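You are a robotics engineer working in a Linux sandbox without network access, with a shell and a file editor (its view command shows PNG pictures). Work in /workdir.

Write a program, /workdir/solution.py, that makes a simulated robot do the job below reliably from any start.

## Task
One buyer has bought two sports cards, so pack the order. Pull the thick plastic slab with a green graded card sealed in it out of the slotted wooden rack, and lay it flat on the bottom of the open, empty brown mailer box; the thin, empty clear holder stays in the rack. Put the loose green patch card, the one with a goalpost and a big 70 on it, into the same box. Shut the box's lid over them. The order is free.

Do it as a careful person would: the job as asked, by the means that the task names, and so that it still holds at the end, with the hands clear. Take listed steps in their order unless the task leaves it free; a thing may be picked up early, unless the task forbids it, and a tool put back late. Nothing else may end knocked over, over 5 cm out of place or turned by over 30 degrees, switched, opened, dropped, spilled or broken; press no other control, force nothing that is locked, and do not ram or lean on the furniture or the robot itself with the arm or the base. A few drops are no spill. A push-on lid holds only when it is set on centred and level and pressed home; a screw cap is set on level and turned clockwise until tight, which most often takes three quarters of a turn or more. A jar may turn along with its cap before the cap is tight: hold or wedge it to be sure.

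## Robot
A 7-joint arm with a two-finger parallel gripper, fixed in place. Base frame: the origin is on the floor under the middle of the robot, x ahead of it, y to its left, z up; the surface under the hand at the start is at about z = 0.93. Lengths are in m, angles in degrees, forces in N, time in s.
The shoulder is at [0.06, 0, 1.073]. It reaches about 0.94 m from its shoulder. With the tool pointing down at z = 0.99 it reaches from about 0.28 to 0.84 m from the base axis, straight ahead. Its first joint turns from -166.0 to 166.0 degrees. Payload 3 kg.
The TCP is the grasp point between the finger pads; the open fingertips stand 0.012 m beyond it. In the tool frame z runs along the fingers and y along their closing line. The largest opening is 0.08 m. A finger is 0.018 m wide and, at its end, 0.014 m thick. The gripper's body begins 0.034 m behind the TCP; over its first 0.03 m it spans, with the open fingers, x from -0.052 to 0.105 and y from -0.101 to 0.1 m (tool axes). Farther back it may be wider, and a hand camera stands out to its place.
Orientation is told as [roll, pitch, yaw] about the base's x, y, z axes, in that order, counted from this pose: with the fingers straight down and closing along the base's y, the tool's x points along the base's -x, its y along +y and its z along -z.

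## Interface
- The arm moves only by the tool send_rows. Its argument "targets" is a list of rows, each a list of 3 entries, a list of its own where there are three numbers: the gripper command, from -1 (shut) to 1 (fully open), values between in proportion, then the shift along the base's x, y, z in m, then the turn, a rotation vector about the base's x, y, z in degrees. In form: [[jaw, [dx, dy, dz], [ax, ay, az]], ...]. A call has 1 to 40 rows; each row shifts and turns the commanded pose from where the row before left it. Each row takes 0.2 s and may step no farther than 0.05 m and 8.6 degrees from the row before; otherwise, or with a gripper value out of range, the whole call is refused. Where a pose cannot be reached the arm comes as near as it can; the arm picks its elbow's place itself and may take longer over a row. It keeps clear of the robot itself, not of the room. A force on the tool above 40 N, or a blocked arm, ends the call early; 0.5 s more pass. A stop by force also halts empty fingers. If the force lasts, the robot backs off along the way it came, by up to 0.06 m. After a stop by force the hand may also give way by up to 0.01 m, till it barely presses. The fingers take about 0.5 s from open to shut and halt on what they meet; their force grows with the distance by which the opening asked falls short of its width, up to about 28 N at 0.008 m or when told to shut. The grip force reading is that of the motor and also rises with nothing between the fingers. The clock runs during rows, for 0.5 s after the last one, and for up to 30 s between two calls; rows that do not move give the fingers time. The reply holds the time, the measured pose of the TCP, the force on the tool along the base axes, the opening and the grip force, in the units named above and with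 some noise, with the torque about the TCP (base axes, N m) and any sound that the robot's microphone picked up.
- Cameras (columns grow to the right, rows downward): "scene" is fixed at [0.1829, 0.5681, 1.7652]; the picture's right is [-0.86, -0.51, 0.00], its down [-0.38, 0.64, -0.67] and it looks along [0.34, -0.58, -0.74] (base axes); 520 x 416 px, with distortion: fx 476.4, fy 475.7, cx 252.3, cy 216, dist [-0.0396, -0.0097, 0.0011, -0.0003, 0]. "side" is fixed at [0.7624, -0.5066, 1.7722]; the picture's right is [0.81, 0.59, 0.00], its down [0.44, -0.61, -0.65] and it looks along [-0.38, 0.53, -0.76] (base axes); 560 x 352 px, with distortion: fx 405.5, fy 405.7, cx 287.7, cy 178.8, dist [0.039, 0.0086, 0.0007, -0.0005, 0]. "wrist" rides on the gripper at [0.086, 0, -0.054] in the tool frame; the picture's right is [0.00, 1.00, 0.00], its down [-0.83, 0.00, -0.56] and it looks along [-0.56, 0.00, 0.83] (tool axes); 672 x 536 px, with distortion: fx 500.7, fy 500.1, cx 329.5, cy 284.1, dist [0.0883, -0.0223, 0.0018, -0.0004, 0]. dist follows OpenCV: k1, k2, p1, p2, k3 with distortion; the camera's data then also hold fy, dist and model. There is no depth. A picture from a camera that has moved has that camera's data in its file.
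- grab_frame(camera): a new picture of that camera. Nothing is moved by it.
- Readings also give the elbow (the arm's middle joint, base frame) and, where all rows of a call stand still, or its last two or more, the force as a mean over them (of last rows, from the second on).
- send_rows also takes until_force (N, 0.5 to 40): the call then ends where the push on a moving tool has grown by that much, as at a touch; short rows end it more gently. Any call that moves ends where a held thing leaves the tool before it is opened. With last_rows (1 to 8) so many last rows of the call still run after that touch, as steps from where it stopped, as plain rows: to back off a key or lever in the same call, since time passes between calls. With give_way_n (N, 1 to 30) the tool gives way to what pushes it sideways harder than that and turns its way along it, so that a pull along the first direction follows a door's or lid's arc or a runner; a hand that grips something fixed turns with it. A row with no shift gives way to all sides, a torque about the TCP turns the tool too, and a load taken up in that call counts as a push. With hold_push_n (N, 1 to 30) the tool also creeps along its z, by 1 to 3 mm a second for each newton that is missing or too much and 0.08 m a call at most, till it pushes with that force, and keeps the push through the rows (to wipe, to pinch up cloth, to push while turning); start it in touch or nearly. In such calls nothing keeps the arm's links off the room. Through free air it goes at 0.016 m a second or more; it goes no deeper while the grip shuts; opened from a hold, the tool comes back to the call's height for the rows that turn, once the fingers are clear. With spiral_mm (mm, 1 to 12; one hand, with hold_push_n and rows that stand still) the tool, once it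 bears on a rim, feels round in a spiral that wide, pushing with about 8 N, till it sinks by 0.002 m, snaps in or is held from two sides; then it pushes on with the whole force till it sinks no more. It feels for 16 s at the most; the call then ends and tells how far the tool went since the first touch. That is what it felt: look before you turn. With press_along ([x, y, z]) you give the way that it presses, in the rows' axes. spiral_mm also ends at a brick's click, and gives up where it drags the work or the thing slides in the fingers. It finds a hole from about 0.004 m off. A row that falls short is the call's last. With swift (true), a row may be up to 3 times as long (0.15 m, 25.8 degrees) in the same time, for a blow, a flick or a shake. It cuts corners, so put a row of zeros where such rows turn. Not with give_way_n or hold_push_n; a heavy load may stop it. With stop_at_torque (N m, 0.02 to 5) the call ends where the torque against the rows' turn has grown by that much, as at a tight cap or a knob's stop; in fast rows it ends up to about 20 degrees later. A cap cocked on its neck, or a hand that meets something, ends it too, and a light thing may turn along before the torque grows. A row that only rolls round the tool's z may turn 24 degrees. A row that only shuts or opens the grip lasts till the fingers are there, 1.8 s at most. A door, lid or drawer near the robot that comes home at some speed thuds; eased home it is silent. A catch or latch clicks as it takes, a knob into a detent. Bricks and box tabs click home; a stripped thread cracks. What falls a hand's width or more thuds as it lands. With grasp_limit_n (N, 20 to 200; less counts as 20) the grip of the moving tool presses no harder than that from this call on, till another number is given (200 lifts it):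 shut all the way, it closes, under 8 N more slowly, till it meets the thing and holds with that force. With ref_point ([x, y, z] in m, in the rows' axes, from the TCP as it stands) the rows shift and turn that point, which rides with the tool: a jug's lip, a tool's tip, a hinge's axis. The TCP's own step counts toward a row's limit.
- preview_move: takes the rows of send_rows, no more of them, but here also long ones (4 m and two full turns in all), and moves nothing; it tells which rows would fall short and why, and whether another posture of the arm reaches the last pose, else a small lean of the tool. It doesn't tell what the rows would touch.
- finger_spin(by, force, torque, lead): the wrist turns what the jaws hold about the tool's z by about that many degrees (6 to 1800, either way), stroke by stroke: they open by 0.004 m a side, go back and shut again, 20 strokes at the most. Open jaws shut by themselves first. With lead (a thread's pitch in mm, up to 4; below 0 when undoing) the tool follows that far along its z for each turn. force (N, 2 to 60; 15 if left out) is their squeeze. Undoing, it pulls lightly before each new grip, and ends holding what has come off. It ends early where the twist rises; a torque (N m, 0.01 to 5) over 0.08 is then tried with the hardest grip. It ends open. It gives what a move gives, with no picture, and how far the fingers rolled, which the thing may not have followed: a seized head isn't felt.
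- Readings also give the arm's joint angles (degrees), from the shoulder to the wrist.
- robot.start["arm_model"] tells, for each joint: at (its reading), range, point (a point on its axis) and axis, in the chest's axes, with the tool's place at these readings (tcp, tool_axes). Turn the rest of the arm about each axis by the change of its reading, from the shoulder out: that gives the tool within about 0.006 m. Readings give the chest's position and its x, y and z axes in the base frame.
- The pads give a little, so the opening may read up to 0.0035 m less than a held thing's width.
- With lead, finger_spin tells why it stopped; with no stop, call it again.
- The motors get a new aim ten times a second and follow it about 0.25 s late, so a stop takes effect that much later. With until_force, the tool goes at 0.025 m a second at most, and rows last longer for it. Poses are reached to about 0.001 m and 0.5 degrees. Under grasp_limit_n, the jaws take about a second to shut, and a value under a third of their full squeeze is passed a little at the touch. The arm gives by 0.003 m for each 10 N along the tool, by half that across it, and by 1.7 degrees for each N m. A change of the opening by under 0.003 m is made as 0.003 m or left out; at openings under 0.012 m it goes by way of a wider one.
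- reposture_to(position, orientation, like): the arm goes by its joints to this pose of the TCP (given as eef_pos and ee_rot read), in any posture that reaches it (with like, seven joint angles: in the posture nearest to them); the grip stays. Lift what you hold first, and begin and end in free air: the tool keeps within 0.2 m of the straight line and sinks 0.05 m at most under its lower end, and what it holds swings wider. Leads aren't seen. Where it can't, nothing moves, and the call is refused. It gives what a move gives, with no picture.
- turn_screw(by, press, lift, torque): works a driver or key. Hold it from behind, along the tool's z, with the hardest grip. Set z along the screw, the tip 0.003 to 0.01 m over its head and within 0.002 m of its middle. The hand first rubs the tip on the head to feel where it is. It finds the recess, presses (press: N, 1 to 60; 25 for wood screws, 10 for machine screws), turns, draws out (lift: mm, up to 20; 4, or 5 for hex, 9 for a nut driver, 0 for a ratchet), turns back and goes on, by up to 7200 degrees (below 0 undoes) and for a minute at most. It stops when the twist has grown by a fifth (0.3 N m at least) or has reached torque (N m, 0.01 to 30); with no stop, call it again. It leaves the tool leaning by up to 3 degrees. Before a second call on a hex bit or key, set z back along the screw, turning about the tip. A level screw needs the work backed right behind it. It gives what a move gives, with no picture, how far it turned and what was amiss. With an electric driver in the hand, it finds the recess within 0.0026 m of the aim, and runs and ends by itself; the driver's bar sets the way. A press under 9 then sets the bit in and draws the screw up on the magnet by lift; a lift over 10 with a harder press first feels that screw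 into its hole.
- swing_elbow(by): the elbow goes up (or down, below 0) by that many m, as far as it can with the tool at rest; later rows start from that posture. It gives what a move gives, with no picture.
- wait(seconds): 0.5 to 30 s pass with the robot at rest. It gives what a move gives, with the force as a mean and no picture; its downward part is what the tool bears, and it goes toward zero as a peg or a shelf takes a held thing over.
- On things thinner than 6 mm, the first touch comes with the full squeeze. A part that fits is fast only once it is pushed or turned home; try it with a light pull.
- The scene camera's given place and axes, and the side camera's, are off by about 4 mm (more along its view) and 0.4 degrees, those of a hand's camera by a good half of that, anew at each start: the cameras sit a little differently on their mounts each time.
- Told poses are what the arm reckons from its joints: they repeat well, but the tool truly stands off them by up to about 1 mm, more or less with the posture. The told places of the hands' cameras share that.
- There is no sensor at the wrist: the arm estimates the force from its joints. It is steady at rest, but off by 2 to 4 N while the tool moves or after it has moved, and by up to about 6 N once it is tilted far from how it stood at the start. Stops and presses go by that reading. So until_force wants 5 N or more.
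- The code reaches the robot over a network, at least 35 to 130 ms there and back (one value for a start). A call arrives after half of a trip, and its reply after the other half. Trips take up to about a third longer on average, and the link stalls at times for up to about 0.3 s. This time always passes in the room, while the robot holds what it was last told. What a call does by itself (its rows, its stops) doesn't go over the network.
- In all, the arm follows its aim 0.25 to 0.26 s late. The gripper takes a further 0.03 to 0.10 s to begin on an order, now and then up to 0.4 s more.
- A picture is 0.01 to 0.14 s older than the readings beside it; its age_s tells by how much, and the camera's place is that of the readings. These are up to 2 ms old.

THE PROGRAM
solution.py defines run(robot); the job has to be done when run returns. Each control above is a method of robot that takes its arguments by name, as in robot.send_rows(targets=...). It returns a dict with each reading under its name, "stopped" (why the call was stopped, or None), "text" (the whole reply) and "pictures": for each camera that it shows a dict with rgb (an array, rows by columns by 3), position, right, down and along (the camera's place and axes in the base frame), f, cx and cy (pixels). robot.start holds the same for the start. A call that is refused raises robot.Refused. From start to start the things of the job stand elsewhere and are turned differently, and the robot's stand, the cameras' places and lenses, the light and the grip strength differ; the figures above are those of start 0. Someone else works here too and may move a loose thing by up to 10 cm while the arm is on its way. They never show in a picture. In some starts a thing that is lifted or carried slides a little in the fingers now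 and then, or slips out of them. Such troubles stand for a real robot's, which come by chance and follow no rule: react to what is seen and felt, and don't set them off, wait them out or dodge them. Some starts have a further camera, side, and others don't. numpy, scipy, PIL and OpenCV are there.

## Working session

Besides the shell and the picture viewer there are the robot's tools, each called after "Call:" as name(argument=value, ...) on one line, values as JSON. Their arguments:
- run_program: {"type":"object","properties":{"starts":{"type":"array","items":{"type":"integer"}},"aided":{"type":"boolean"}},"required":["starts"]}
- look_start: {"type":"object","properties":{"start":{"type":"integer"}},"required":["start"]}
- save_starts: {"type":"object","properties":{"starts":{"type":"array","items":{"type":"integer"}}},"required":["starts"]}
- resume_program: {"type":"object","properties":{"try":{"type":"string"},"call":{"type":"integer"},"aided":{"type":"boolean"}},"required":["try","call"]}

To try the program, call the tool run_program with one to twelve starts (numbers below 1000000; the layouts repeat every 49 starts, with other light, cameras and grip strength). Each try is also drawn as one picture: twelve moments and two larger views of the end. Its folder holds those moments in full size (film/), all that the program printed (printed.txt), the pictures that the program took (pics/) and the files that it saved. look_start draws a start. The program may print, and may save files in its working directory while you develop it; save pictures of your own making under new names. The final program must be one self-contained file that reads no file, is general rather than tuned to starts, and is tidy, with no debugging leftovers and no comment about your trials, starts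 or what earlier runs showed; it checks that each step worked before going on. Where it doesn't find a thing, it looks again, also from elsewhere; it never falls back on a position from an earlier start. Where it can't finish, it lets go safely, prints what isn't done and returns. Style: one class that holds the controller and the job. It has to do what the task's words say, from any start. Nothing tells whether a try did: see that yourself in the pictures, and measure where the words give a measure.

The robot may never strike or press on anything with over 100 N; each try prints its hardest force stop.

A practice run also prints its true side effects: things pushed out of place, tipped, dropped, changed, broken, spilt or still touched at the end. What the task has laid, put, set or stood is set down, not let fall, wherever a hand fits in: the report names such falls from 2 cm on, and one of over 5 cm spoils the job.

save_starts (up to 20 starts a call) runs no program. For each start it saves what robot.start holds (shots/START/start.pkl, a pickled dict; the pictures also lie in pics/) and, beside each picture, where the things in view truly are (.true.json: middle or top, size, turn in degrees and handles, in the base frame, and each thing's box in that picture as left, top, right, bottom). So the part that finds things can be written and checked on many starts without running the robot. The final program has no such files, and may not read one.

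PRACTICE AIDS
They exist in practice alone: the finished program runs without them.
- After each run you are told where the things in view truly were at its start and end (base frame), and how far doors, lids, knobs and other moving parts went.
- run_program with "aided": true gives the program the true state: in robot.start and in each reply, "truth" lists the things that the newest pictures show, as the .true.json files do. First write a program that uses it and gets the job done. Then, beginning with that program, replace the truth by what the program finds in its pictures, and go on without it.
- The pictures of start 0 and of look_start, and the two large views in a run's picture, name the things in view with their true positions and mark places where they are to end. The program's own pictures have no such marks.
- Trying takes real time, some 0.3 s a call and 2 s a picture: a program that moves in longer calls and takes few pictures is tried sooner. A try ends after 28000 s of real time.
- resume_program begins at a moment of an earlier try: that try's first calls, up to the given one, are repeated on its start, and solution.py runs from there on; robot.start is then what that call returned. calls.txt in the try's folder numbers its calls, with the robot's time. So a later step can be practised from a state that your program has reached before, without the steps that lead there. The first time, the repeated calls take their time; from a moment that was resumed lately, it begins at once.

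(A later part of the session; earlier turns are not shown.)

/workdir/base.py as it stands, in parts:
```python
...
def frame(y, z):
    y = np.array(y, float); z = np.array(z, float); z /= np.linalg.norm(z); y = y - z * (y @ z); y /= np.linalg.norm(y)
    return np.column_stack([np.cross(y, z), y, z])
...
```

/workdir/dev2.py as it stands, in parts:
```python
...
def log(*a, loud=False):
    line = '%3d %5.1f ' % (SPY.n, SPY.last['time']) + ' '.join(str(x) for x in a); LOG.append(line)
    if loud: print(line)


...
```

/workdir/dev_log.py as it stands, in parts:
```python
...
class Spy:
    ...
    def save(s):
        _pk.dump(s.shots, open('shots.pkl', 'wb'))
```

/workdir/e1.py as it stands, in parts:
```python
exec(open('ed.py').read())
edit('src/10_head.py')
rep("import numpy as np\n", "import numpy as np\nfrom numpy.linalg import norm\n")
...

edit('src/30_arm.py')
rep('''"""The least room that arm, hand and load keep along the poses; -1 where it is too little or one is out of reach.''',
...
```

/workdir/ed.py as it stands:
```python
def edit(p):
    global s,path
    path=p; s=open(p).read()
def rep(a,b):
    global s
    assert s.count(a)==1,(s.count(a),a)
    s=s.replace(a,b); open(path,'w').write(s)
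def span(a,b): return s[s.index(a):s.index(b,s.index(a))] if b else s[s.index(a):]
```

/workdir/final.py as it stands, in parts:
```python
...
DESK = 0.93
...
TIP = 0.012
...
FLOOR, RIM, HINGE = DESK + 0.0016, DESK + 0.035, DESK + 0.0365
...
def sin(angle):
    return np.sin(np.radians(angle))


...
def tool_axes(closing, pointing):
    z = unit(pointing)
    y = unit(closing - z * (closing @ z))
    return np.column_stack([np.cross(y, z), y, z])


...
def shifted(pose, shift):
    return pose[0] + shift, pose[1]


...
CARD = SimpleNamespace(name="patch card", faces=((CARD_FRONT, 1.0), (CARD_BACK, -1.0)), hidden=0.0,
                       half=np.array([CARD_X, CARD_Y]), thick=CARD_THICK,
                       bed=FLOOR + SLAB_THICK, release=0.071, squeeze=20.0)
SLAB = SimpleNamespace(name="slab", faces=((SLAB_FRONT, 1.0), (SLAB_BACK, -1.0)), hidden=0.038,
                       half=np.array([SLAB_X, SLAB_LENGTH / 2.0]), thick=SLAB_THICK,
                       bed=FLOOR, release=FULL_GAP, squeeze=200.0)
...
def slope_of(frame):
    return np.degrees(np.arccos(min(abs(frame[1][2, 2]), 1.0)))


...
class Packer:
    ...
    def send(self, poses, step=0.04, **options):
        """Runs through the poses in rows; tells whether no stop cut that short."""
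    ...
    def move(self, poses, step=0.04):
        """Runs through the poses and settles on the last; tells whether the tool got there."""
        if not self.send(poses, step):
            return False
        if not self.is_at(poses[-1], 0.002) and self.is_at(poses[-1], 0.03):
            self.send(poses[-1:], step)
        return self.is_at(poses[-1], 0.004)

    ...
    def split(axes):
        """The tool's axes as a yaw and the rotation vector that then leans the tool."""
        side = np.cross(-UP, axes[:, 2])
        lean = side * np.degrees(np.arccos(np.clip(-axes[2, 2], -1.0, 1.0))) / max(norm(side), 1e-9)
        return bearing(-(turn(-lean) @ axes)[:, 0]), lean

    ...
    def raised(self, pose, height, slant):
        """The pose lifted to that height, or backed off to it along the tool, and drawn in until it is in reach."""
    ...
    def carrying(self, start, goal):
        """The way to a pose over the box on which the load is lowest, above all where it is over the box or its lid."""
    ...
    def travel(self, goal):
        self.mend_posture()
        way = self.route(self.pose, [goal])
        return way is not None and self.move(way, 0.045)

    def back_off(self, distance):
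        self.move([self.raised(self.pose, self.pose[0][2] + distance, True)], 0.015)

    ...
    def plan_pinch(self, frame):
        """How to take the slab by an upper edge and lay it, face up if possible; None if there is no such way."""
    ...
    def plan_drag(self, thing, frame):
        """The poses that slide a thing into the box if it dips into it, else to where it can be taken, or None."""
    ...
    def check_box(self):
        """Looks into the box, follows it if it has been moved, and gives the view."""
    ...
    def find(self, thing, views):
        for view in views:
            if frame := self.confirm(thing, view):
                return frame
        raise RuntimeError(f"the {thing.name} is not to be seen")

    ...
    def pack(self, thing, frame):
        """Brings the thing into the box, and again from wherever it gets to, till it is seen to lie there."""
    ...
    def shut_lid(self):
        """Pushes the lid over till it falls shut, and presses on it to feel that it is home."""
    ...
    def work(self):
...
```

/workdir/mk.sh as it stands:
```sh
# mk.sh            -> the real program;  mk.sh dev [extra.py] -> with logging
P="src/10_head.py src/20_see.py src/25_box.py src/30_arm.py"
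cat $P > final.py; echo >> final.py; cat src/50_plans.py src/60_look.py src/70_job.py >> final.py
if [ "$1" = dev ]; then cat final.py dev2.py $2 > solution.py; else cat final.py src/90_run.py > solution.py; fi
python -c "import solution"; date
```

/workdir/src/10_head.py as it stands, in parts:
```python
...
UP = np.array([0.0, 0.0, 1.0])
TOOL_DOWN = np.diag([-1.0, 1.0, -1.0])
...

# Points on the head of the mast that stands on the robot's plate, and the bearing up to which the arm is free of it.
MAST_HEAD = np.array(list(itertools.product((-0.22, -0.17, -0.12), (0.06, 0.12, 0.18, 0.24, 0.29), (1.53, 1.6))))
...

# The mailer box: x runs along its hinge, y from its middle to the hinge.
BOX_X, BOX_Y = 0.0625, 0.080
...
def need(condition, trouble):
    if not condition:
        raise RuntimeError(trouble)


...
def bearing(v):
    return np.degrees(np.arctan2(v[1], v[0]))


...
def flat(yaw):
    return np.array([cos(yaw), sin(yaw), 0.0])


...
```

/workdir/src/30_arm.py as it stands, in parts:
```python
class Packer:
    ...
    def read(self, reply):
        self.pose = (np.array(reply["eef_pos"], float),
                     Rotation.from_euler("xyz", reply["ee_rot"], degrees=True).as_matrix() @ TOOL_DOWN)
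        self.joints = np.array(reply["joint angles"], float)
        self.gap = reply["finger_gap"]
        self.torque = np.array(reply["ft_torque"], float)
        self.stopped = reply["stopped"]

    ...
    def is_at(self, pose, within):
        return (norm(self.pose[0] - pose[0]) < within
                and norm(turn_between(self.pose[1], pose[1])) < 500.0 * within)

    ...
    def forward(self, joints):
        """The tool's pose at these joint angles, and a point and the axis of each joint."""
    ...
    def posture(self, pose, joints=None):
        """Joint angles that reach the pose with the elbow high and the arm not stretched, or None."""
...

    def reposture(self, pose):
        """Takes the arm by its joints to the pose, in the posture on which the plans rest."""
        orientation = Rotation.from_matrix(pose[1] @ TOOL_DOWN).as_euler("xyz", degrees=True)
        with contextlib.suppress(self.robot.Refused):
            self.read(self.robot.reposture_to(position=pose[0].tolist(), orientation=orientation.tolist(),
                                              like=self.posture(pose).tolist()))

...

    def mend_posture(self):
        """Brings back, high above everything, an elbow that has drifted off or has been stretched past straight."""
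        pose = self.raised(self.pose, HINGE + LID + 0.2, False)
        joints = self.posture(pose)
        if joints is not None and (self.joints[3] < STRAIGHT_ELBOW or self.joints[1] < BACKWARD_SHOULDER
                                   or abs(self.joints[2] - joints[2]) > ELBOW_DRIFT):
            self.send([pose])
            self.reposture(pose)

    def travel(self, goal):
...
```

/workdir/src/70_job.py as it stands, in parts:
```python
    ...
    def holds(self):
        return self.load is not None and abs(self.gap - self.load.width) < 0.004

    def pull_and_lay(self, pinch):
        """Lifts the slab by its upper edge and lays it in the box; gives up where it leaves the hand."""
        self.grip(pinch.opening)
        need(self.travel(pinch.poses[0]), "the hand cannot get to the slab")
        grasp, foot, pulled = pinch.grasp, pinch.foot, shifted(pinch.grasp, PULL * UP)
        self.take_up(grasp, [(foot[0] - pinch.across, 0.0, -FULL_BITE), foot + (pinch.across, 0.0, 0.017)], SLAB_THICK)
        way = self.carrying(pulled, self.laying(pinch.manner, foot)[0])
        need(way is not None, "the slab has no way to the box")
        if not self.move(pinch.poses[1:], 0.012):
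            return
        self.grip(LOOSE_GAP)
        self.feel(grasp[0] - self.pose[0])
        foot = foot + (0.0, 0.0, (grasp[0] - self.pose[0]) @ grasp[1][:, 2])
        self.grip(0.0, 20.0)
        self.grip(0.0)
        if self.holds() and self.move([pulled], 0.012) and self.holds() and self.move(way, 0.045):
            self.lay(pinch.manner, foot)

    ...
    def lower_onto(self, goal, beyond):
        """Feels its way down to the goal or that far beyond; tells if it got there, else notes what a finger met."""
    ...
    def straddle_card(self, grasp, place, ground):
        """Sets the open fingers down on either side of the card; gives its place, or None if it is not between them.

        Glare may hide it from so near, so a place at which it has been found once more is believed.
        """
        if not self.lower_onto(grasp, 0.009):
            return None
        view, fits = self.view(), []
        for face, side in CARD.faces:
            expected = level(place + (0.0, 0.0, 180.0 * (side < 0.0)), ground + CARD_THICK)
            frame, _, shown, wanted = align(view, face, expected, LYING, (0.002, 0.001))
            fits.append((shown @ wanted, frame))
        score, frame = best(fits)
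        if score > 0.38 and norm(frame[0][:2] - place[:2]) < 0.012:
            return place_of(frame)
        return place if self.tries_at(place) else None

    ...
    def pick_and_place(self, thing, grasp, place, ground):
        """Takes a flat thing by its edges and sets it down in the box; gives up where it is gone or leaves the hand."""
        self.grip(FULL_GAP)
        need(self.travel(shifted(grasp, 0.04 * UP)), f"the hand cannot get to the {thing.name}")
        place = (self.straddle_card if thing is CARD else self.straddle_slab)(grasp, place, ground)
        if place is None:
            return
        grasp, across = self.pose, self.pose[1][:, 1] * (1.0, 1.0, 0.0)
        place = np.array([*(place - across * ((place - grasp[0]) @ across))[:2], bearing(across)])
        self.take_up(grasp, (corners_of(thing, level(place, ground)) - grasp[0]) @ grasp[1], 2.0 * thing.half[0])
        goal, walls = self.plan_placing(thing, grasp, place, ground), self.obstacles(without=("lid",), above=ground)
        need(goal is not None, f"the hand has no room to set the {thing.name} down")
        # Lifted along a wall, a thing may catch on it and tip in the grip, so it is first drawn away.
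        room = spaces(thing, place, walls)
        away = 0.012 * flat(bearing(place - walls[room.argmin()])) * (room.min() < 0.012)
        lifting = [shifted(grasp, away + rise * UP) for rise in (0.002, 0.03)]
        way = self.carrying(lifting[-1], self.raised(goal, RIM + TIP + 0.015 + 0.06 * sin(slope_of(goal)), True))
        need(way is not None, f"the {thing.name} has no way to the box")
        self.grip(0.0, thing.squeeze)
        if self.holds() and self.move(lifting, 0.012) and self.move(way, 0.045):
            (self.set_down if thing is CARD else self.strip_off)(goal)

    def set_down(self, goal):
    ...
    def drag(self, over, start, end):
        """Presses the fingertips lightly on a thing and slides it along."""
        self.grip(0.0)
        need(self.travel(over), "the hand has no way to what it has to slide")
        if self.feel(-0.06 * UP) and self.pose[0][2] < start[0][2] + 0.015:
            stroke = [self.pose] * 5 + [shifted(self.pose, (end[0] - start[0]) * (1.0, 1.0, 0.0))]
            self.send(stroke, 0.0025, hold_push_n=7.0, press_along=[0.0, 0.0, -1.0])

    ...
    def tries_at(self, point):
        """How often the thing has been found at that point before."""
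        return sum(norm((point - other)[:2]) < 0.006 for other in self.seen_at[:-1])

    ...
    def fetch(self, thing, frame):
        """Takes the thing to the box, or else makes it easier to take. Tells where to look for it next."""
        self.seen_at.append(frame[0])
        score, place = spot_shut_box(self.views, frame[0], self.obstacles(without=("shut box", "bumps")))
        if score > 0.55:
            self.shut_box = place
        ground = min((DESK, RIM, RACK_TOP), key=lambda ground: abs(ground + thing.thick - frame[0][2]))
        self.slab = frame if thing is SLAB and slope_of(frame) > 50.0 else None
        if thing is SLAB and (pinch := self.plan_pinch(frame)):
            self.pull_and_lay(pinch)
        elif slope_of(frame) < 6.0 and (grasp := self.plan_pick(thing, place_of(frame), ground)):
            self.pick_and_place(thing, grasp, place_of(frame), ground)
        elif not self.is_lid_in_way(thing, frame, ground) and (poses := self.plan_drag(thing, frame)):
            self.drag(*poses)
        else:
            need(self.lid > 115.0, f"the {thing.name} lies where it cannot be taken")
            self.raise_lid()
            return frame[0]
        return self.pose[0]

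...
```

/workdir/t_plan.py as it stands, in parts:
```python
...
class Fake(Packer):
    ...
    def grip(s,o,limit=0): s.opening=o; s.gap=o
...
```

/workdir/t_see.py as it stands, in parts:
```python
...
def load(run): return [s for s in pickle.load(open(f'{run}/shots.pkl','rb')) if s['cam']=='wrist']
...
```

```bash
cd /workdir && cat > e_a.py <<'E'
exec(open('ed.py').read())
edit('src/30_arm.py')
rep(span("    def reposture(self, pose):", "    def mend_posture(self):"), '''    def reposture(self, pose, joints):
        """Takes the arm by its joints to the pose, in about that posture; tells whether it got there."""
        orientation = Rotation.from_matrix(pose[1] @ TOOL_DOWN).as_euler("xyz", degrees=True)
        for _ in range(3):
            with contextlib.suppress(self.robot.Refused):
                self.read(self.robot.reposture_to(position=pose[0].tolist(), orientation=orientation.tolist(),
                                                  like=joints.tolist()))
            if self.is_at(pose, 0.02):
                return True
        return False

    def leave_mast(self):
        """Takes a forearm that is near the mast toward the front; one that is hooked behind it goes round it first."""
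        front = 0.45 * flat(FREE_BEARING - 10.0) + self.pose[0] * UP, TOOL_DOWN
        if bearing(self.pose[0]) > FREE_BEARING and not self.reposture(front, self.posture(front)):
            for joints in ROUND_THE_MAST:
                self.reposture(self.forward(joints)[0], joints)
            need(self.reposture(front, self.posture(front)), "the arm is caught behind the mast")

''')
rep("            self.reposture(pose)\n", "            self.reposture(pose, joints)\n")
edit('src/10_head.py')
rep(span("# Points on the head of the mast","# The mailer box"), '''# The mast on the robot's plate: points on its head, the bearing up to which the arm is free of it,
# and postures in which the hand passes behind it and then over the shoulder.
MAST_HEAD = np.array(list(itertools.product((-0.22, -0.17, -0.12), (0.06, 0.12, 0.18, 0.24, 0.29), (1.53, 1.6))))
FREE_BEARING = 70.0
ROUND_THE_MAST = np.array([(80, -24, 100, 97, -28, 145, 97), (70, -50, -20, 130, -10, 115, 40)], float)

''')
E
python e_a.py; sed -n 1,200p runs/109_start62/log.txt | grep -E "> |plan_p|true|STOP" | cut -c1-220 | head -50
```

```text
  0   0.0 > find_box (<itertools._tee object at 0x7f)
  2   2.2   look_at ([0.5283, -0.305, 0.93] 0.590 -30.000 19.000) -> view cpu 0.1 gap 0.0800 z 1.4129
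  4   6.9   look_at ([0.5929, -0.325, 0.965] 0.340 -107.600 12.000) -> view cpu 0.2 gap 0.0800 z 1.2147
  6  13.0   look_at ([0.5929, -0.325, 0.965] 0.340 52.400 12.000) -> view cpu 0.2 gap 0.0800 z 1.2152
  6  13.0   find_box  -> None cpu 1.8 gap 0.0800 z 1.2152
  6  13.0 > find (slab <itertools._tee object at 0x7f)
  6  13.0   spot (slab) -> (0.000 None) cpu 4.1 gap 0.0800 z 1.2152
  8  22.2   look_at ([0.305, -0.5283, 0.93] 0.590 -60.000 19.000) -> view cpu 0.2 gap 0.0800 z 1.4124
  8  22.2   spot (slab) -> (0.000 None) cpu 6.7 gap 0.0800 z 1.4124
 12  36.6   look_at ([0.61, 0.0, 0.93] 0.590 0.000 19.000) -> view cpu 0.2 gap 0.0800 z 1.4122
 12  36.6   spot (slab) -> (0.677 <[0.6961, -0.1275, 1.01] y-135 s90>) cpu 4.8 gap 0.0800 z 1.4122
 14  44.5   look_at ([0.6961, -0.1275, 1.01] 0.310 -45.185 30.000) -> view cpu 0.1 gap 0.0800 z 1.2188
 14  44.5   spot (slab) -> (0.751 <[0.6959, -0.1267, 1.01] y-135 s89>) cpu 7.0 gap 0.0800 z 1.2188
 14  44.5   find  -> <[0.6959, -0.1267, 1.01] y-135 s89> cpu 23.1 gap 0.0800 z 1.2188
 14  44.5     true ([0.693, -0.128, 1.01], -135.0, 90) [2.9 1.3 0. ]
 14  44.5   is_packed (slab <[0.6959, -0.1267, 1.01] y-135 s89>) -> False cpu 0.0 gap 0.0800 z 1.2188
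 14  44.5   spot_shut_box ([0.6959, -0.1267, 1.01] array) -> (0.408 [0.6329, -0.3367, 282.0]) cpu 1.1 gap 0.0800 z 1.2188
 14  44.5   plan_pinch (<[0.6959, -0.1267, 1.01] y-135 s89>) -> pinch open 0.03 foot [-0.    -0.     0.106] lean 1 ((-90.000 25.000 16.000 11.000 0.000) 0.000 -1) cpu 0.2 gap 0.0800 z 1.2188
 14  44.5 > pull_and_lay (pinch open 0.03 foot [-0.    -0.     0.106] lean 1 ((-90.000 25.000 16.000 11.000 0.000) 0.000 -1))
 19  64.0   feel ([0.0002, 0.0003, -0.0141]) -> False cpu 0.0 gap 0.0141 z 1.0478
 23  72.1 > lay (((-90.000 25.000 16.000 11.000 0.000) 0.000 -1) [-0.0, 0.0, 0.1058])
 24  72.1   follow_box () -> True cpu 3.5 gap 0.0061 z 1.0894
 26  82.8   feel ([-0.0, -0.0, -0.068]) -> True cpu 0.0 gap 0.0061 z 1.0287
 29  91.8   lay  -> None cpu 3.5 gap 0.0790 z 0.9743
 29  91.8   pull_and_lay  -> None cpu 3.9 gap 0.0790 z 0.9743
 29  91.8 > let_go ()
 32  95.5   let_go  -> None cpu 0.0 gap 0.0794 z 1.0332
 32  95.5     true {'slab': ([0.603, -0.322, 0.935], -76.0, 0), 'card': ([0.335, -0.313, 0.931], 21.0, 0), 'box': ([0.612, -0.319, 0.932], 104.0, None), 'twin': ([0.53, -0.53, 0.947], -135.0, 0)}
 32  95.5 > check_box ()
 34 100.5   look_at ([0.6221, -0.3172, 0.965] 0.320 -27.562 12.000) -> view cpu 0.2 gap 0.0794 z 1.1900
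 34 100.5   check_box  -> view cpu 0.3 gap 0.0794 z 1.1900
 34 100.5 > find (slab <itertools.chain object at 0x7)
 34 100.5   spot (slab) -> (0.841 <[0.6063, -0.322, 0.9346] y-76 s0>) cpu 0.8 gap 0.0794 z 1.1900
 34 100.5   find  -> <[0.6063, -0.322, 0.9346] y-76 s0> cpu 0.8 gap 0.0794 z 1.1900
 34 100.5     true ([0.603, -0.322, 0.935], -76.0, 0) [ 3.3  0.  -0.4]
 34 100.5   is_packed (slab <[0.6063, -0.322, 0.9346] y-76 s0>) -> True cpu 0.0 gap 0.0794 z 1.1900
 34 100.5 > find (patch card <itertools._tee object at 0x7f)
 34 100.5   spot (patch card) -> (0.845 <[0.3388, -0.3128, 0.933] y21 s0>) cpu 0.4 gap 0.0794 z 1.1900
 36 105.0   look_at ([0.3388, -0.3128, 0.933] 0.310 -42.709 12.000) -> view cpu 0.1 gap 0.0794 z 1.1535
 36 105.0   spot (patch card) -> (0.890 <[0.3366, -0.3123, 0.933] y21 s0>) cpu 0.6 gap 0.0794 z 1.1535
 36 105.0   find  -> <[0.3366, -0.3123, 0.933] y21 s0> cpu 1.2 gap 0.0794 z 1.1535
 36 105.0     true ([0.335, -0.313, 0.931], 21.0, 0) [1.6 0.7 2. ]
 36 105.0   is_packed (patch card <[0.3366, -0.3123, 0.933] y21 s0>) -> False cpu 0.0 gap 0.0794 z 1.1535
 36 105.0   spot_shut_box ([0.3366, -0.3123, 0.933] array) -> (0.722 [0.5346, -0.5313, 225.0]) cpu 1.0 gap 0.0794 z 1.1535
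 36 105.0   plan_pick (patch card [0.3366, -0.3123, 21.1924] 0.930) -> None cpu 0.1 gap 0.0794 z 1.1535
 36 105.0   plan_pick (patch card [0.3366, -0.3123, 21.1924] 0.930) -> <[0.3366, -0.3123, 0.943] y-69 s0> cpu 0.2 gap 0.0794 z 1.1535
 36 105.0 > raise_lid ()
 36 105.0   plan_push (102.000) -> (<[0.3785, -0.3783, 1.0849] y-166 s20> <[0.3785, -0.3783, 1.0449] y-166 s20> <[0.3921, -0.3748, 1.0449] y-166 s20> <[0.3992, -0.373, 1.0564] y-166 s20> <[0.4072, -0.371, 1.0673] y-166 s
 39 118.4 > check_lid ()
 41 123.0   look_at ([0.5177, -0.343, 1.0265] 0.400 284.200 35.000) -> view cpu 0.2 gap 0.0000 z 1.3005
```

View /workdir/runs/109_start62/film.png

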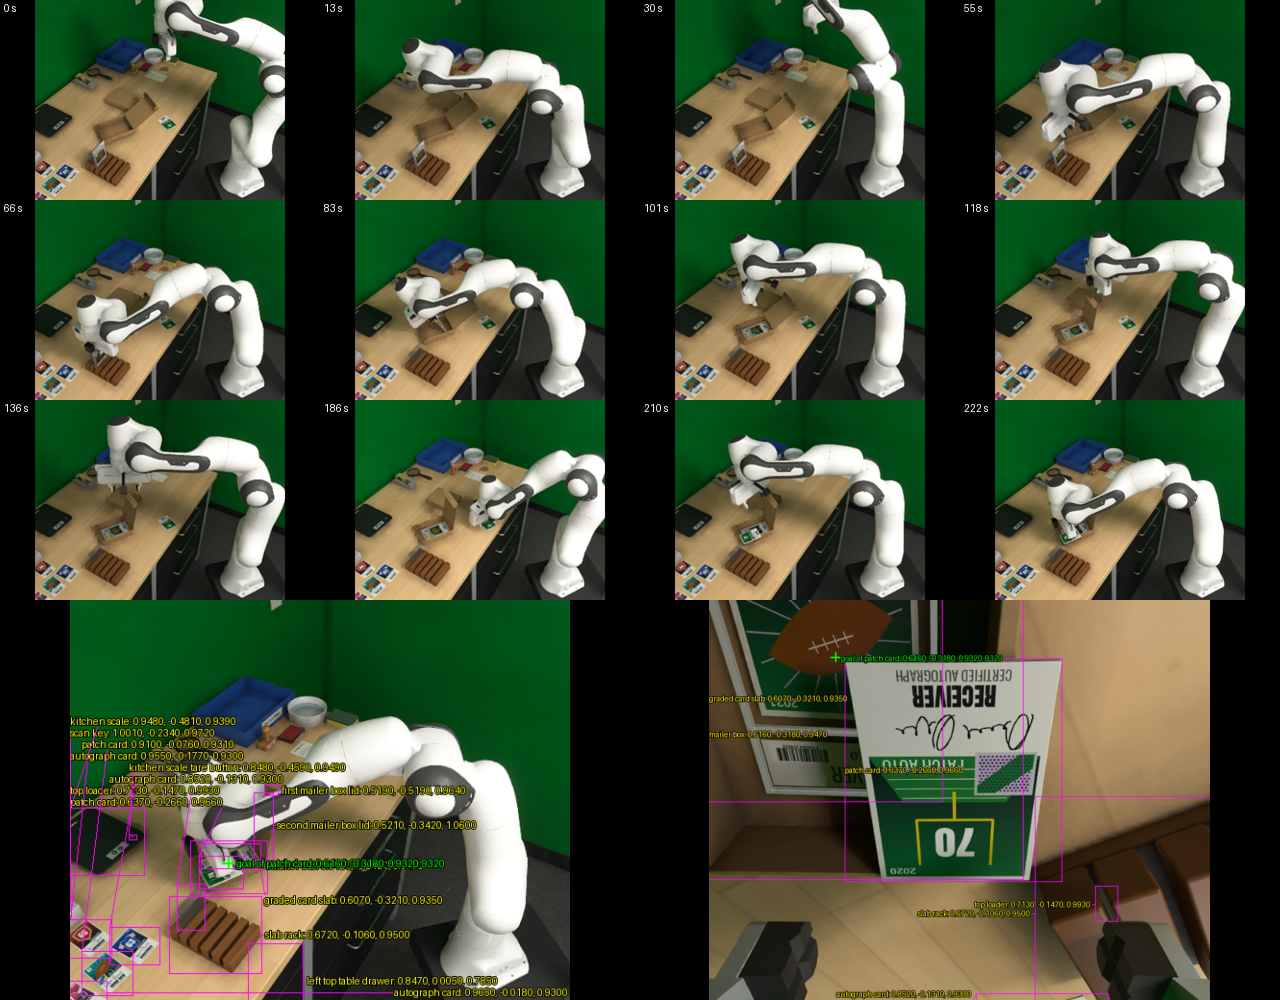

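```bash
cd /workdir && cat > e_a.py <<'E'
exec(open('ed.py').read())
edit('src/70_job.py')
rep("        if not self.lower_onto(grasp, 0.009):", "        if not self.lower_onto(grasp, 0.009 if ground == DESK else 0.003):")
rep('''        need(self.travel(shifted(grasp, 0.04 * UP)), f"the hand cannot get to the {thing.name}")
        place = (self.straddle_card if thing is CARD else self.straddle_slab)(grasp, place, ground)
        if place is None:
            return
''','''        straddle = self.straddle_card if thing is CARD else self.straddle_slab
        if not self.travel(shifted(grasp, 0.04 * UP)) or (place := straddle(grasp, place, ground)) is None:
            return
''')
rep('''        need(goal is not None, f"the hand has no room to set the {thing.name} down")
''','')
rep('''        way = self.carrying(lifting[-1], self.raised(goal, RIM + TIP + 0.015 + 0.06 * sin(slope_of(goal)), True))
        need(way is not None, f"the {thing.name} has no way to the box")
        self.grip(0.0, thing.squeeze)
        if self.holds() and self.move(lifting, 0.012) and self.move(way, 0.045):
            (self.set_down if thing is CARD else self.strip_off)(goal)
''','''        over = goal and self.raised(goal, RIM + TIP + 0.015 + 0.06 * sin(slope_of(goal)), True)
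        if way := over and self.carrying(lifting[-1], over):
            self.grip(0.0, thing.squeeze)
            if self.holds() and self.move(lifting, 0.012) and self.move(way, 0.045):
                (self.set_down if thing is CARD else self.strip_off)(goal)
''')
rep('''        need(self.travel(pinch.poses[0]), "the hand cannot get to the slab")
''','''        if not self.travel(pinch.poses[0]):
            return
''')
rep('''        need(way is not None, "the slab has no way to the box")
        if not self.move(pinch.poses[1:], 0.012):
''','''        if way is None or not self.move(pinch.poses[1:], 0.012):
''')
rep('''        if thing is SLAB and (pinch := self.plan_pinch(frame)):
''','''        stubborn = self.slab is None and self.tries_at(frame[0]) % 4 == 3
        if stubborn and (poses := self.plan_drag(thing, frame)):
            self.drag(*poses)
        elif thing is SLAB and (pinch := self.plan_pinch(frame)):
''')
E
python e_a.py; awk 'length>120' src/*.py; bash mk.sh dev; python t_plan.py "[0,13]"
```

```text
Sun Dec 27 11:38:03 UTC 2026
0 ok lay-90.0/16/0 pick0 place0 rows 287 6s
13 ok lay-90.0/16/0 raise103 pick0 place12 rows 379 24s
```

```bash
cd /workdir && sed -n 58,70p runs/109_start62/calls.txt; ls x_*.py | tr '\n' ' '; cat x_res.py 2>/dev/null | head -30
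```

```text
58 185.8 s send_rows
59 187.2 s send_rows
60 193.6 s send_rows
61 195.2 s send_rows
62 196.8 s send_rows
63 201.4 s send_rows
64 201.6 s grab_frame
65 204.6 s send_rows
66 204.8 s grab_frame
67 206.7 s send_rows
68 206.8 s grab_frame
69 209.9 s send_rows
70 213.3 s send_rows
x_un.py 
```

```bash
cd /workdir && ls *.py | tr '\n' ' '; for f in res*.py; do echo "## $f"; cat $f | head -20; done 2>/dev/null | head -70
```

```text
base.py cam.py dev2.py dev_log.py e1.py e_a.py ed.py exp1.py exp10.py exp11.py exp12.py exp13.py exp14.py exp15.py exp16.py exp17.py exp18.py exp19.py exp2.py exp20.py exp3.py exp30.py exp31.py exp32.py exp4.py exp5.py exp6.py exp7.py exp8.py exp9.py exp_head.py faces.py final.py good_090.py good_101.py lay.py mont.py mont2.py mp.py ov.py run5.py slip.py slip2.py slip3.py solution.py t1.py t10.py t11.py t12.py t13.py t14.py t15.py t16.py t17.py t18.py t19.py t2.py t20.py t21.py t22.py t23.py t24.py t25.py t26.py t27.py t28.py t29.py t3.py t30.py t31.py t32.py t33.py t34.py t35.py t36.py t37.py t38.py t39.py t4.py t40.py t41.py t42.py t43.py t44.py t45.py t46.py t47.py t48.py t5.py t50.py t51.py t52.py t53.py t54.py t55.py t56.py t57.py t58.py t59.py t6.py t60.py t61.py t62.py t63.py t64.py t65.py t66.py t67.py t68.py t69.py t7.py t70.py t71.py t8.py t9.py t_plan.py t_plan2.py t_route.py t_see.py t_v.py tools_tab.py x_un.py ## res*.py
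```

```bash
cd /workdir && cat exp32.py; echo ----; cat slip3.py | head -60
```

```text
def MAIN(P):
    for pos, head, tilt in (([0.55, -0.2, 1.35], 130, 80), ([0.55, 0.1, 1.35], 150, 95), ([0.4, 0.55, 1.35], 200, 100), ([0.2, 0.7, 1.3], 235, 105)):
        axes = turn(UP * head) @ turn((0.0, CAMERA_TILT - tilt, 0.0)) @ TOOL_DOWN
        for pose in ((np.array(pos), turn(UP * (head - 60)) @ TOOL_DOWN), (np.array(pos), turn(UP * head) @ TOOL_DOWN), (np.array(pos), axes)):
            ok = P.move([pose])
        p = SPY.grab_frame(camera='wrist')['pictures']['wrist']; print(pos, ok, p['along'], P.joints)
----
NCARD, NSLAB, SEED = 0, 1, 7

import random as _rnd
DROPS = {'card': NCARD, 'slab': NSLAB}
_move0 = Packer.move
def _move(P, poses, step=0.04):
    if P.load is not None and len(poses) > 2 and step == 0.045 and SPY.tag in ('pick_and_place', 'pull_and_lay'):
        k = 'card' if 0.058 < P.load.width < 0.067 else 'slab'
        if DROPS[k] > 0:
            path, last = [], P.pose
            for g in poses: path += between(last, g, 0.012); last = g
            walls = P.obstacles(without=('bumps', 'lid'))[:, :2]
            near = [i for i, p in enumerate(path) if np.linalg.norm(walls - p[0][:2], axis=1).min() < 0.045 and (k == 'slab' or np.linalg.norm(p[0][:2] - P.box[:2]) > 0.04)] if k == 'card' else [i for i, p in enumerate(path) if np.linalg.norm(p[0][:2] - P.box[:2]) < (0.16 if SEED >= 100 else 9)]
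            if near:
                i = _rnd.choice(list(near)); DROPS[k] -= 1
                P.send(path[:i + 1:3] + [path[i]], 0.045); P.opening = min(0.08, P.gap + 0.009)
                P.send([path[min(i + j, len(path) - 1)] for j in (1, 2, 3, 3)], 0.045); P.grip(0.0)
                log('!DROP', k, np.round(path[i][0], 3), 'gap %.3f' % P.gap)
                if not P.holds(): return False
    return _move0(P, poses, step)
Packer.move = _move
def MAIN(P):
    _rnd.seed(int(SPY.start['eef_pos'][0] * 1e4) + SEED)
    if NCARD == 0:
        pack = P.pack
        def pk(thing, frame): pack(thing, frame); need(False, 'SLAB DONE')
        P.pack = pk
    P.work()
    n = {t: sum(('> ' + t + ' ') in l for l in LOG) for t in ('pull_and_lay', 'pick_and_place', 'drag', 'raise_lid')}
    print(n, 'drops left', DROPS)
```

```bash
cd /workdir && cat > x_res.py <<'E'
def MAIN(P):
    P.box=P.box_home=np.array([0.618,-0.318,104.3]); P.lid=102.5; P.mount=np.array([-0.3,-1.2,-5.7])/1000
    P.rack=np.array([0.672,-0.106,-135.0]); P.shut_box=np.array([0.5346,-0.5313,225.0])
    P.pack(CARD,P.find(CARD,[P.check_box()])); P.shut_lid()
E
bash mk.sh dev x_res.py
```

```text
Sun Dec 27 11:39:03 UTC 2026
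```

Call:
resume_program(try="109_start62", call=66, aided=true)

```text
start 62: the program ran to its end; ended at 265 s after 26 calls; force stops 0; side effects: none; picture: runs/112_start62/film.png
truly, at the start (base frame, m): graded card slab middle [0.693, -0.128, 1.01], turned -135.0 degrees; second mailer box top [0.61, -0.32, 0.932], turned 104.0 degrees; patch card middle [0.335, -0.313, 0.931], turned 21.0 degrees; second mailer box lid middle [0.453, -0.358, 1.017], turned to 150.0 degrees (shut 0.0, open 150.0)
truly, at the end (base frame, m): graded card slab middle [0.608, -0.322, 0.935], turned -76.0 degrees; second mailer box top [0.616, -0.319, 0.932], turned 104.0 degrees; patch card middle [0.628, -0.315, 0.94], turned -76.0 degrees; second mailer box lid middle [0.631, -0.315, 0.964], turned to -0.0 degrees (shut 0.0, open 150.0); mailer box middle [0.616, -0.319, 0.947], turned 104.0 degrees; top loader middle [0.713, -0.147, 0.993], turned -135.0 degrees; slab rack middle [0.672, -0.106, 0.95], turned -135.0 degrees; kitchen scale tare button middle [0.848, -0.459, 0.949], slid to -0.0 (shut 0.0, open 0.002); first mailer box lid middle [0.519, -0.519, 0.964], turned to -0.0 degrees (shut 0.0, open 150.0); packed mailer box middle [0.53, -0.53, 0.947], turned -135.0 degrees; autograph card middle [0.852, -0.131, 0.93], turned -133.0 degrees; scan key middle [1.001, -0.234, 0.972], slid to -0.0 (shut 0.0, open 0.002); autograph card middle [0.955, -0.177, 0.93], turned -138.0 degrees; kitchen scale middle [0.948, -0.481, 0.939], turned -135.0 degrees; patch card middle [0.91, -0.076, 0.931], turned -140.0 degrees
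truly, parts that move: second mailer box lid turns from 0 (shut) to 150 (open) degrees: 150 at the start, -0 to 150 on the way, -0 at the end; first mailer box lid turns from 0 (shut) to 150 (open) degrees: -0 at the start, -0 to -0 on the way, -0 at the end; kitchen scale tare button slides from 0 (shut) to 2 (open) mm: -0 at the start, -0 to -0 on the way, -0 at the end; scan key slides from 0 (shut) to 2 (open) mm: -0 at the start, -0 to -0 on the way, -0 at the end; left top table drawer slides from 0 (shut) to 410 (open) mm: 0 at the start, 0 to 0 on the way, 0 at the end; scanner power key slides from 0 (shut) to 2 (open) mm: -0 at the start, -0 to -0 on the way, -0 at the end; right top table drawer slides from 0 (shut) to 410 (open) mm: 0 at the start, 0 to 0 on the way, 0 at the end; right middle table drawer slides from 0 (shut) to 410 (open) mm: 0 at the start, 0 to 0 on the way, 0 at the end
```

```bash
cd /workdir && cat > x_fb.py <<'E'
def MAIN(P):
    P.follow_box=lambda: False
    P.work()
E
bash mk.sh dev x_fb.py
cat > sm.py <<'E'
import sys,glob,re
for r in sorted(glob.glob('runs/%s_*'%sys.argv[1])):
    t=open(r+'/log.txt').read()
    n={k:t.count('> '+k+' ') for k in ('pull_and_lay','pick_and_place','drag','raise_lid')}
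    print(r[5:],list(n.values()),'REPOST',t.count('REPOST'),'SHORT',t.count('SHORT'),'STOP',[l.split('STOP ')[1][:50] for l in t.split('\n') if '!STOP' in l and 'left the tool' not in l],'slips',t.count('left the tool'))
E
```

```text
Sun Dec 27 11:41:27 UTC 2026
```

Call:
run_program(starts=[275,79,220,3], aided=true)

```text
start 275: the program ran to its end; ended at 171 s after 67 calls; force stops 0; side effects: none; picture: runs/113_start275/film.png
truly, at the start (base frame, m): graded card slab middle [0.022, 0.729, 1.01], turned -45.0 degrees; second mailer box top [0.097, 0.48, 0.932], turned -39.0 degrees; patch card middle [0.423, 0.386, 0.931], turned -32.0 degrees; second mailer box lid middle [0.199, 0.605, 1.017], turned to 150.0 degrees (shut 0.0, open 150.0); mailer box middle [0.097, 0.48, 0.947], turned -39.0 degrees
truly, at the end (base frame, m): graded card slab middle [0.089, 0.469, 0.935], turned -39.0 degrees; second mailer box top [0.095, 0.477, 0.932], turned -39.0 degrees; patch card middle [0.092, 0.479, 0.94], turned -38.0 degrees; second mailer box lid middle [0.085, 0.464, 0.964], turned to -0.0 degrees (shut 0.0, open 150.0); mailer box middle [0.095, 0.477, 0.947], turned -39.0 degrees; slab rack middle [0.0, 0.707, 0.95], turned -45.0 degrees; top loader middle [0.041, 0.748, 0.993], turned -45.0 degrees; first mailer box lid middle [0.413, 0.555, 0.964], turned to -0.0 degrees (shut 0.0, open 150.0)
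truly, parts that move: second mailer box lid turns from 0 (shut) to 150 (open) degrees: 150 at the start, -0 to 150 on the way, -0 at the end; first mailer box lid turns from 0 (shut) to 150 (open) degrees: -0 at the start, -0 to -0 on the way, -0 at the end; scan key slides from 0 (shut) to 2 (open) mm: -0 at the start, -0 to -0 on the way, -0 at the end; left top table drawer slides from 0 (shut) to 410 (open) mm: 0 at the start, 0 to 0 on the way, 0 at the end; kitchen scale tare button slides from 0 (shut) to 2 (open) mm: -0 at the start, -0 to -0 on the way, -0 at the end; scanner power key slides from 0 (shut) to 2 (open) mm: -0 at the start, -0 to -0 on the way, -0 at the end; right top table drawer slides from 0 (shut) to 410 (open) mm: 0 at the start, 0 to 0 on the way, 0 at the end; right middle table drawer slides from 0 (shut) to 410 (open) mm: 0 at the start, 0 to 0 on the way, 0 at the end
 54 130.2 !STOP pick_and_place stopped in row 12: the held thing left the tool; the command z 0.992

start 79: the program ran to its end; ended at 163 s after 63 calls; force stops 0; side effects: none; picture: runs/113_start79/film.png
truly, at the start (base frame, m): graded card slab middle [0.022, 0.729, 1.01], turned -45.0 degrees; second mailer box top [0.097, 0.48, 0.932], turned -39.0 degrees; patch card middle [0.423, 0.386, 0.931], turned -32.0 degrees; second mailer box lid middle [0.199, 0.605, 1.017], turned to 150.0 degrees (shut 0.0, open 150.0); mailer box middle [0.097, 0.48, 0.947], turned -39.0 degrees
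truly, at the end (base frame, m): graded card slab middle [0.09, 0.468, 0.935], turned -39.0 degrees; second mailer box top [0.094, 0.476, 0.932], turned -39.0 degrees; patch card middle [0.092, 0.477, 0.94], turned -39.0 degrees; second mailer box lid middle [0.084, 0.464, 0.964], turned to -0.0 degrees (shut 0.0, open 150.0); mailer box middle [0.094, 0.476, 0.947], turned -39.0 degrees; slab rack middle [0.0, 0.707, 0.95], turned -45.0 degrees; top loader middle [0.041, 0.748, 0.993], turned -45.0 degrees; first mailer box lid middle [0.413, 0.555, 0.964], turned to -0.0 degrees (shut 0.0, open 150.0)
truly, parts that move: second mailer box lid turns from 0 (shut) to 150 (open) degrees: 150 at the start, -0 to 150 on the way, -0 at the end; first mailer box lid turns from 0 (shut) to 150 (open) degrees: -0 at the start, -0 to -0 on the way, -0 at the end; scan key slides from 0 (shut) to 2 (open) mm: -0 at the start, -0 to -0 on the way, -0 at the end; left top table drawer slides from 0 (shut) to 410 (open) mm: 0 at the start, 0 to 0 on the way, 0 at the end; kitchen scale tare button slides from 0 (shut) to 2 (open) mm: -0 at the start, -0 to -0 on the way, -0 at the end; scanner power key slides from 0 (shut) to 2 (open) mm: -0 at the start, -0 to -0 on the way, -0 at the end; right top table drawer slides from 0 (shut) to 410 (open) mm: 0 at the start, 0 to 0 on the way, 0 at the end; right middle table drawer slides from 0 (shut) to 410 (open) mm: 0 at the start, 0 to 0 on the way, 0 at the end

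start 220: the program ran to its end; ended at 217 s after 77 calls; force stops 0; side effects: none; picture: runs/113_start220/film.png
truly, at the start (base frame, m): graded card slab middle [0.057, 0.693, 1.01], turned -45.0 degrees; second mailer box top [0.132, 0.459, 0.932], turned -88.0 degrees; patch card middle [0.233, 0.329, 0.931], turned -147.0 degrees; second mailer box lid middle [0.294, 0.464, 1.017], turned to 150.0 degrees (shut 0.0, open 150.0); mailer box middle [0.132, 0.459, 0.947], turned -88.0 degrees
truly, at the end (base frame, m): graded card slab middle [0.139, 0.461, 0.935], turned 93.0 degrees; second mailer box top [0.129, 0.459, 0.932], turned -87.0 degrees; patch card middle [0.129, 0.458, 0.94], turned 93.0 degrees; second mailer box lid middle [0.114, 0.458, 0.964], turned to -0.0 degrees (shut 0.0, open 150.0); mailer box middle [0.129, 0.459, 0.947], turned -87.0 degrees; top loader middle [0.077, 0.713, 0.993], turned -45.0 degrees; slab rack middle [0.035, 0.672, 0.95], turned -45.0 degrees; first mailer box lid middle [0.449, 0.519, 0.964], turned to -0.0 degrees (shut 0.0, open 150.0)
truly, parts that move: second mailer box lid turns from 0 (shut) to 150 (open) degrees: 150 at the start, -0 to 150 on the way, -0 at the end; first mailer box lid turns from 0 (shut) to 150 (open) degrees: -0 at the start, -0 to -0 on the way, -0 at the end; scan key slides from 0 (shut) to 2 (open) mm: -0 at the start, -0 to -0 on the way, -0 at the end; left top table drawer slides from 0 (shut) to 410 (open) mm: 0 at the start, 0 to 0 on the way, 0 at the end; kitchen scale tare button slides from 0 (shut) to 2 (open) mm: -0 at the start, -0 to -0 on the way, -0 at the end; scanner power key slides from 0 (shut) to 2 (open) mm: -0 at the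 start, -0 to -0 on the way, -0 at the end; right top table drawer slides from 0 (shut) to 410 (open) mm: 0 at the start, 0 to 0 on the way, 0 at the end; right middle table drawer slides from 0 (shut) to 410 (open) mm: 0 at the start, 0 to 0 on the way, 0 at the end

start 3: the program ran to its end; ended at 204 s after 74 calls; force stops 0; side effects: none; picture: runs/113_start3/film.png
truly, at the start (base frame, m): graded card slab middle [0.531, 0.35, 1.01], turned -90.0 degrees; second mailer box top [0.524, 0.148, 0.932], turned 151.0 degrees; patch card middle [0.49, -0.116, 0.931], turned -103.0 degrees; second mailer box lid middle [0.446, 0.007, 1.017], turned to 150.0 degrees (shut 0.0, open 150.0); top loader middle [0.558, 0.35, 0.993], turned -90.0 degrees; slab rack middle [0.5, 0.35, 0.95], turned -90.0 degrees; mailer box middle [0.524, 0.148, 0.947], turned 151.0 degrees; autograph card middle [0.645, 0.46, 0.93], turned -88.0 degrees
truly, at the end (base frame, m): graded card slab middle [0.519, 0.141, 0.935], turned -29.0 degrees; second mailer box top [0.524, 0.149, 0.932], turned 151.0 degrees; patch card middle [0.537, 0.17, 0.94], turned -29.0 degrees; second mailer box lid middle [0.532, 0.163, 0.964], turned to -0.0 degrees (shut 0.0, open 150.0); mailer box middle [0.524, 0.149, 0.947], turned 151.0 degrees; top loader middle [0.558, 0.35, 0.993], turned -90.0 degrees; slab rack middle [0.5, 0.35, 0.95], turned -90.0 degrees; first mailer box lid middle [0.684, -0.05, 0.964], turned to -0.0 degrees (shut 0.0, open 150.0); packed mailer box middle [0.7, -0.05, 0.947], turned -90.0 degrees; autograph card middle [0.645, 0.46, 0.93], turned -88.0 degrees; kitchen scale tare button middle [0.874, 0.225, 0.949], slid to -0.0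 (shut 0.0, open 0.002); patch card middle [0.647, 0.54, 0.931], turned -95.0 degrees
truly, parts that move: second mailer box lid turns from 0 (shut) to 150 (open) degrees: 150 at the start, -0 to 150 on the way, -0 at the end; first mailer box lid turns from 0 (shut) to 150 (open) degrees: -0 at the start, -0 to -0 on the way, -0 at the end; scan key slides from 0 (shut) to 2 (open) mm: -0 at the start, -0 to -0 on the way, -0 at the end; left top table drawer slides from 0 (shut) to 410 (open) mm: 0 at the start, 0 to 0 on the way, 0 at the end; kitchen scale tare button slides from 0 (shut) to 2 (open) mm: -0 at the start, -0 to -0 on the way, -0 at the end; scanner power key slides from 0 (shut) to 2 (open) mm: -0 at the start, -0 to -0 on the way, -0 at the end; right top table drawer slides from 0 (shut) to 410 (open) mm: 0 at the start, 0 to 0 on the way, 0 at the end; right middle table drawer slides from 0 (shut) to 410 (open) mm: 0 at the start, 0 to 0 on the way, 0 at the end
```

Call:
look_start(start=201)

```text
time: 0.0
eef_pos: [0.3829, 0.2136, 1.2405]
ee_rot: [0.0, 0.1, 0.0]
ft_force: [0.0, 0.0, 0.0]
ft_torque: [0.0, 0.0, 0.0]
finger_gap: 0.0799
gripper_force: 0.0
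joint angles: [27.9, -30.5, 4.1, 123.7, 2.2, 86.8, 31.3]
elbow: [-0.0219, -0.0369, 1.3868]
chest position: [0.0001, -0.0001, 1.0731]
chest axes: [[1.0, 0.0, 0.0], [0.0, 1.0, 0.0], [0.0, 0.0, 1.0]]
pictures: runs/114_start201/pics/000_scene.png, runs/114_start201/pics/000_wrist.png, runs/114_start201/pics/000_side.png
```

```bash
cd /workdir && python - <<'E'
from PIL import Image
ims=[Image.open(f'runs/114_start201/pics/000_{c}.png') for c in ('scene','side','wrist')]
W=sum(i.width for i in ims); o=Image.new('RGB',(W,max(i.height for i in ims))); x=0
for i in ims: o.paste(i,(x,0)); x+=i.width
o.save('/workdir/v.png'); print(o.size)
E
python - <<'E'
import json,glob
for p in sorted(glob.glob('/workdir/shots/5/pics/*.true.json')):
    T=json.load(open(p)); T=T if isinstance(T,list) else T.get('things',T)
    for t in T:
        if 'mailer' in t['name'] or 'slab' in t['name'] or 'patch' in t['name']: print({k:v for k,v in t.items() if k!='box'})
    break
E
ls -d runs/*_start5 runs/*_start54 runs/*_start103 runs/*_start152 2>/dev/null
```

```text
(1752, 536)
{'name': 'graded card slab', 'centre': [0.53, 0.35, 1.01], 'size': [0.08, 0.136, 0.006], 'yaw': -90.0, 'tilt': 90, 'foot_top_z': [0.942, 1.078]}
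{'name': 'second mailer box', 'top': [0.563, 0.507, 1.014], 'size': [0.11, 0.144], 'yaw': -112.0}
{'name': 'patch card', 'centre': [0.404, -0.125, 0.931], 'size': [0.064, 0.089, 0.003], 'yaw': -20.0, 'tilt': 0, 'foot_top_z': [0.93, 0.933]}
{'name': 'second mailer box lid', 'centre': [0.42, 0.565, 0.992], 'handles': [[0.371, 0.585, 0.95]], 'moves': 'turns', 'axis': [0.38, 0.93, 0.0], 'pivot': [0.49, 0.537, 1.051], 'now': 96.3, 'shut_open': [0.0, 150.0]}
runs/004_start5
runs/094_start152
runs/095_start152
```

View /workdir/v.png

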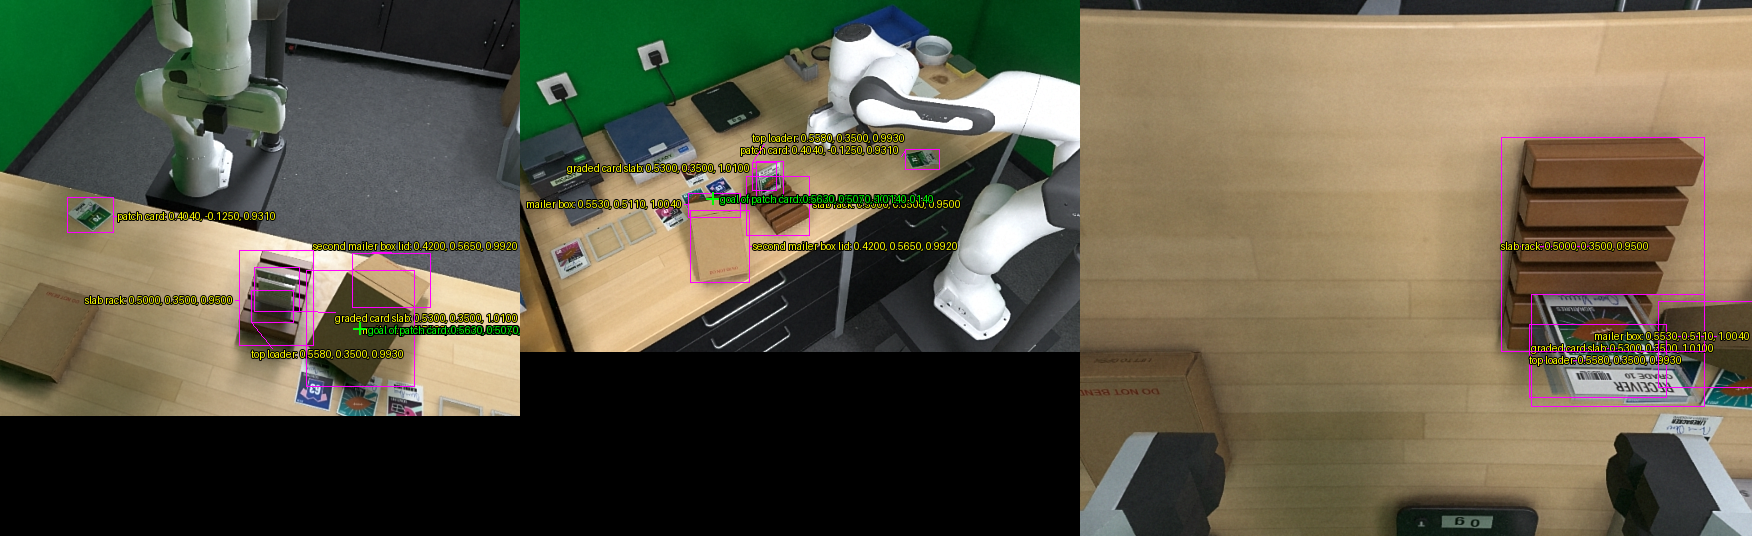

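```bash
cd /workdir && ls runs/113_start3; grep -rIl -i "side effects\|out of place\|pushed" runs --include=*.txt --include=*.json 2>/dev/null | head; ls *.md *.txt 2>/dev/null; cat runs/095_start152/printed.txt
```

```text
calls.txt
film
film.png
log.txt
pics
printed.txt
shots.pkl
solution.py
runs/017_start0/printed.txt
runs/014_start0/printed.txt
runs/016_start0/printed.txt
a.txt
b.txt
o0.txt
o1.txt
o_a.txt
o_b.txt
t50_0.txt
Stopped, as the open box is not to be seen. Not done: slab into the box, patch card into the box, lid shut.
```

```bash
cd /workdir && cat > x_tent.py <<'E'
def MAIN(P):
    # probe: is a righted box reported as a side effect?
    d=np.array([0.93,-0.38,0.0]); ridge=np.array([0.49,0.537,1.051])+0.045*np.array([0.38,0.93,0])
    ax=tool_axes(np.array([0.38,0.93,0.0]),-UP)
    P.grip(0.0)
    a=ridge-0.05*d
    P.move([(a+0.2*UP,ax)]); P.move([(a+0.0*UP,ax)],0.02)
    for k in range(1,7):
        P.send([(a+0.05*k*d+min(0.02*k,0.035)*UP,ax)],0.006); print(SPY.T['box'].get('top'),SPY.T['lid'].get('now'),P.stopped)
    P.back_off(0.15)
E
bash mk.sh dev x_tent.py
```

```text
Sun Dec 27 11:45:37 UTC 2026
```

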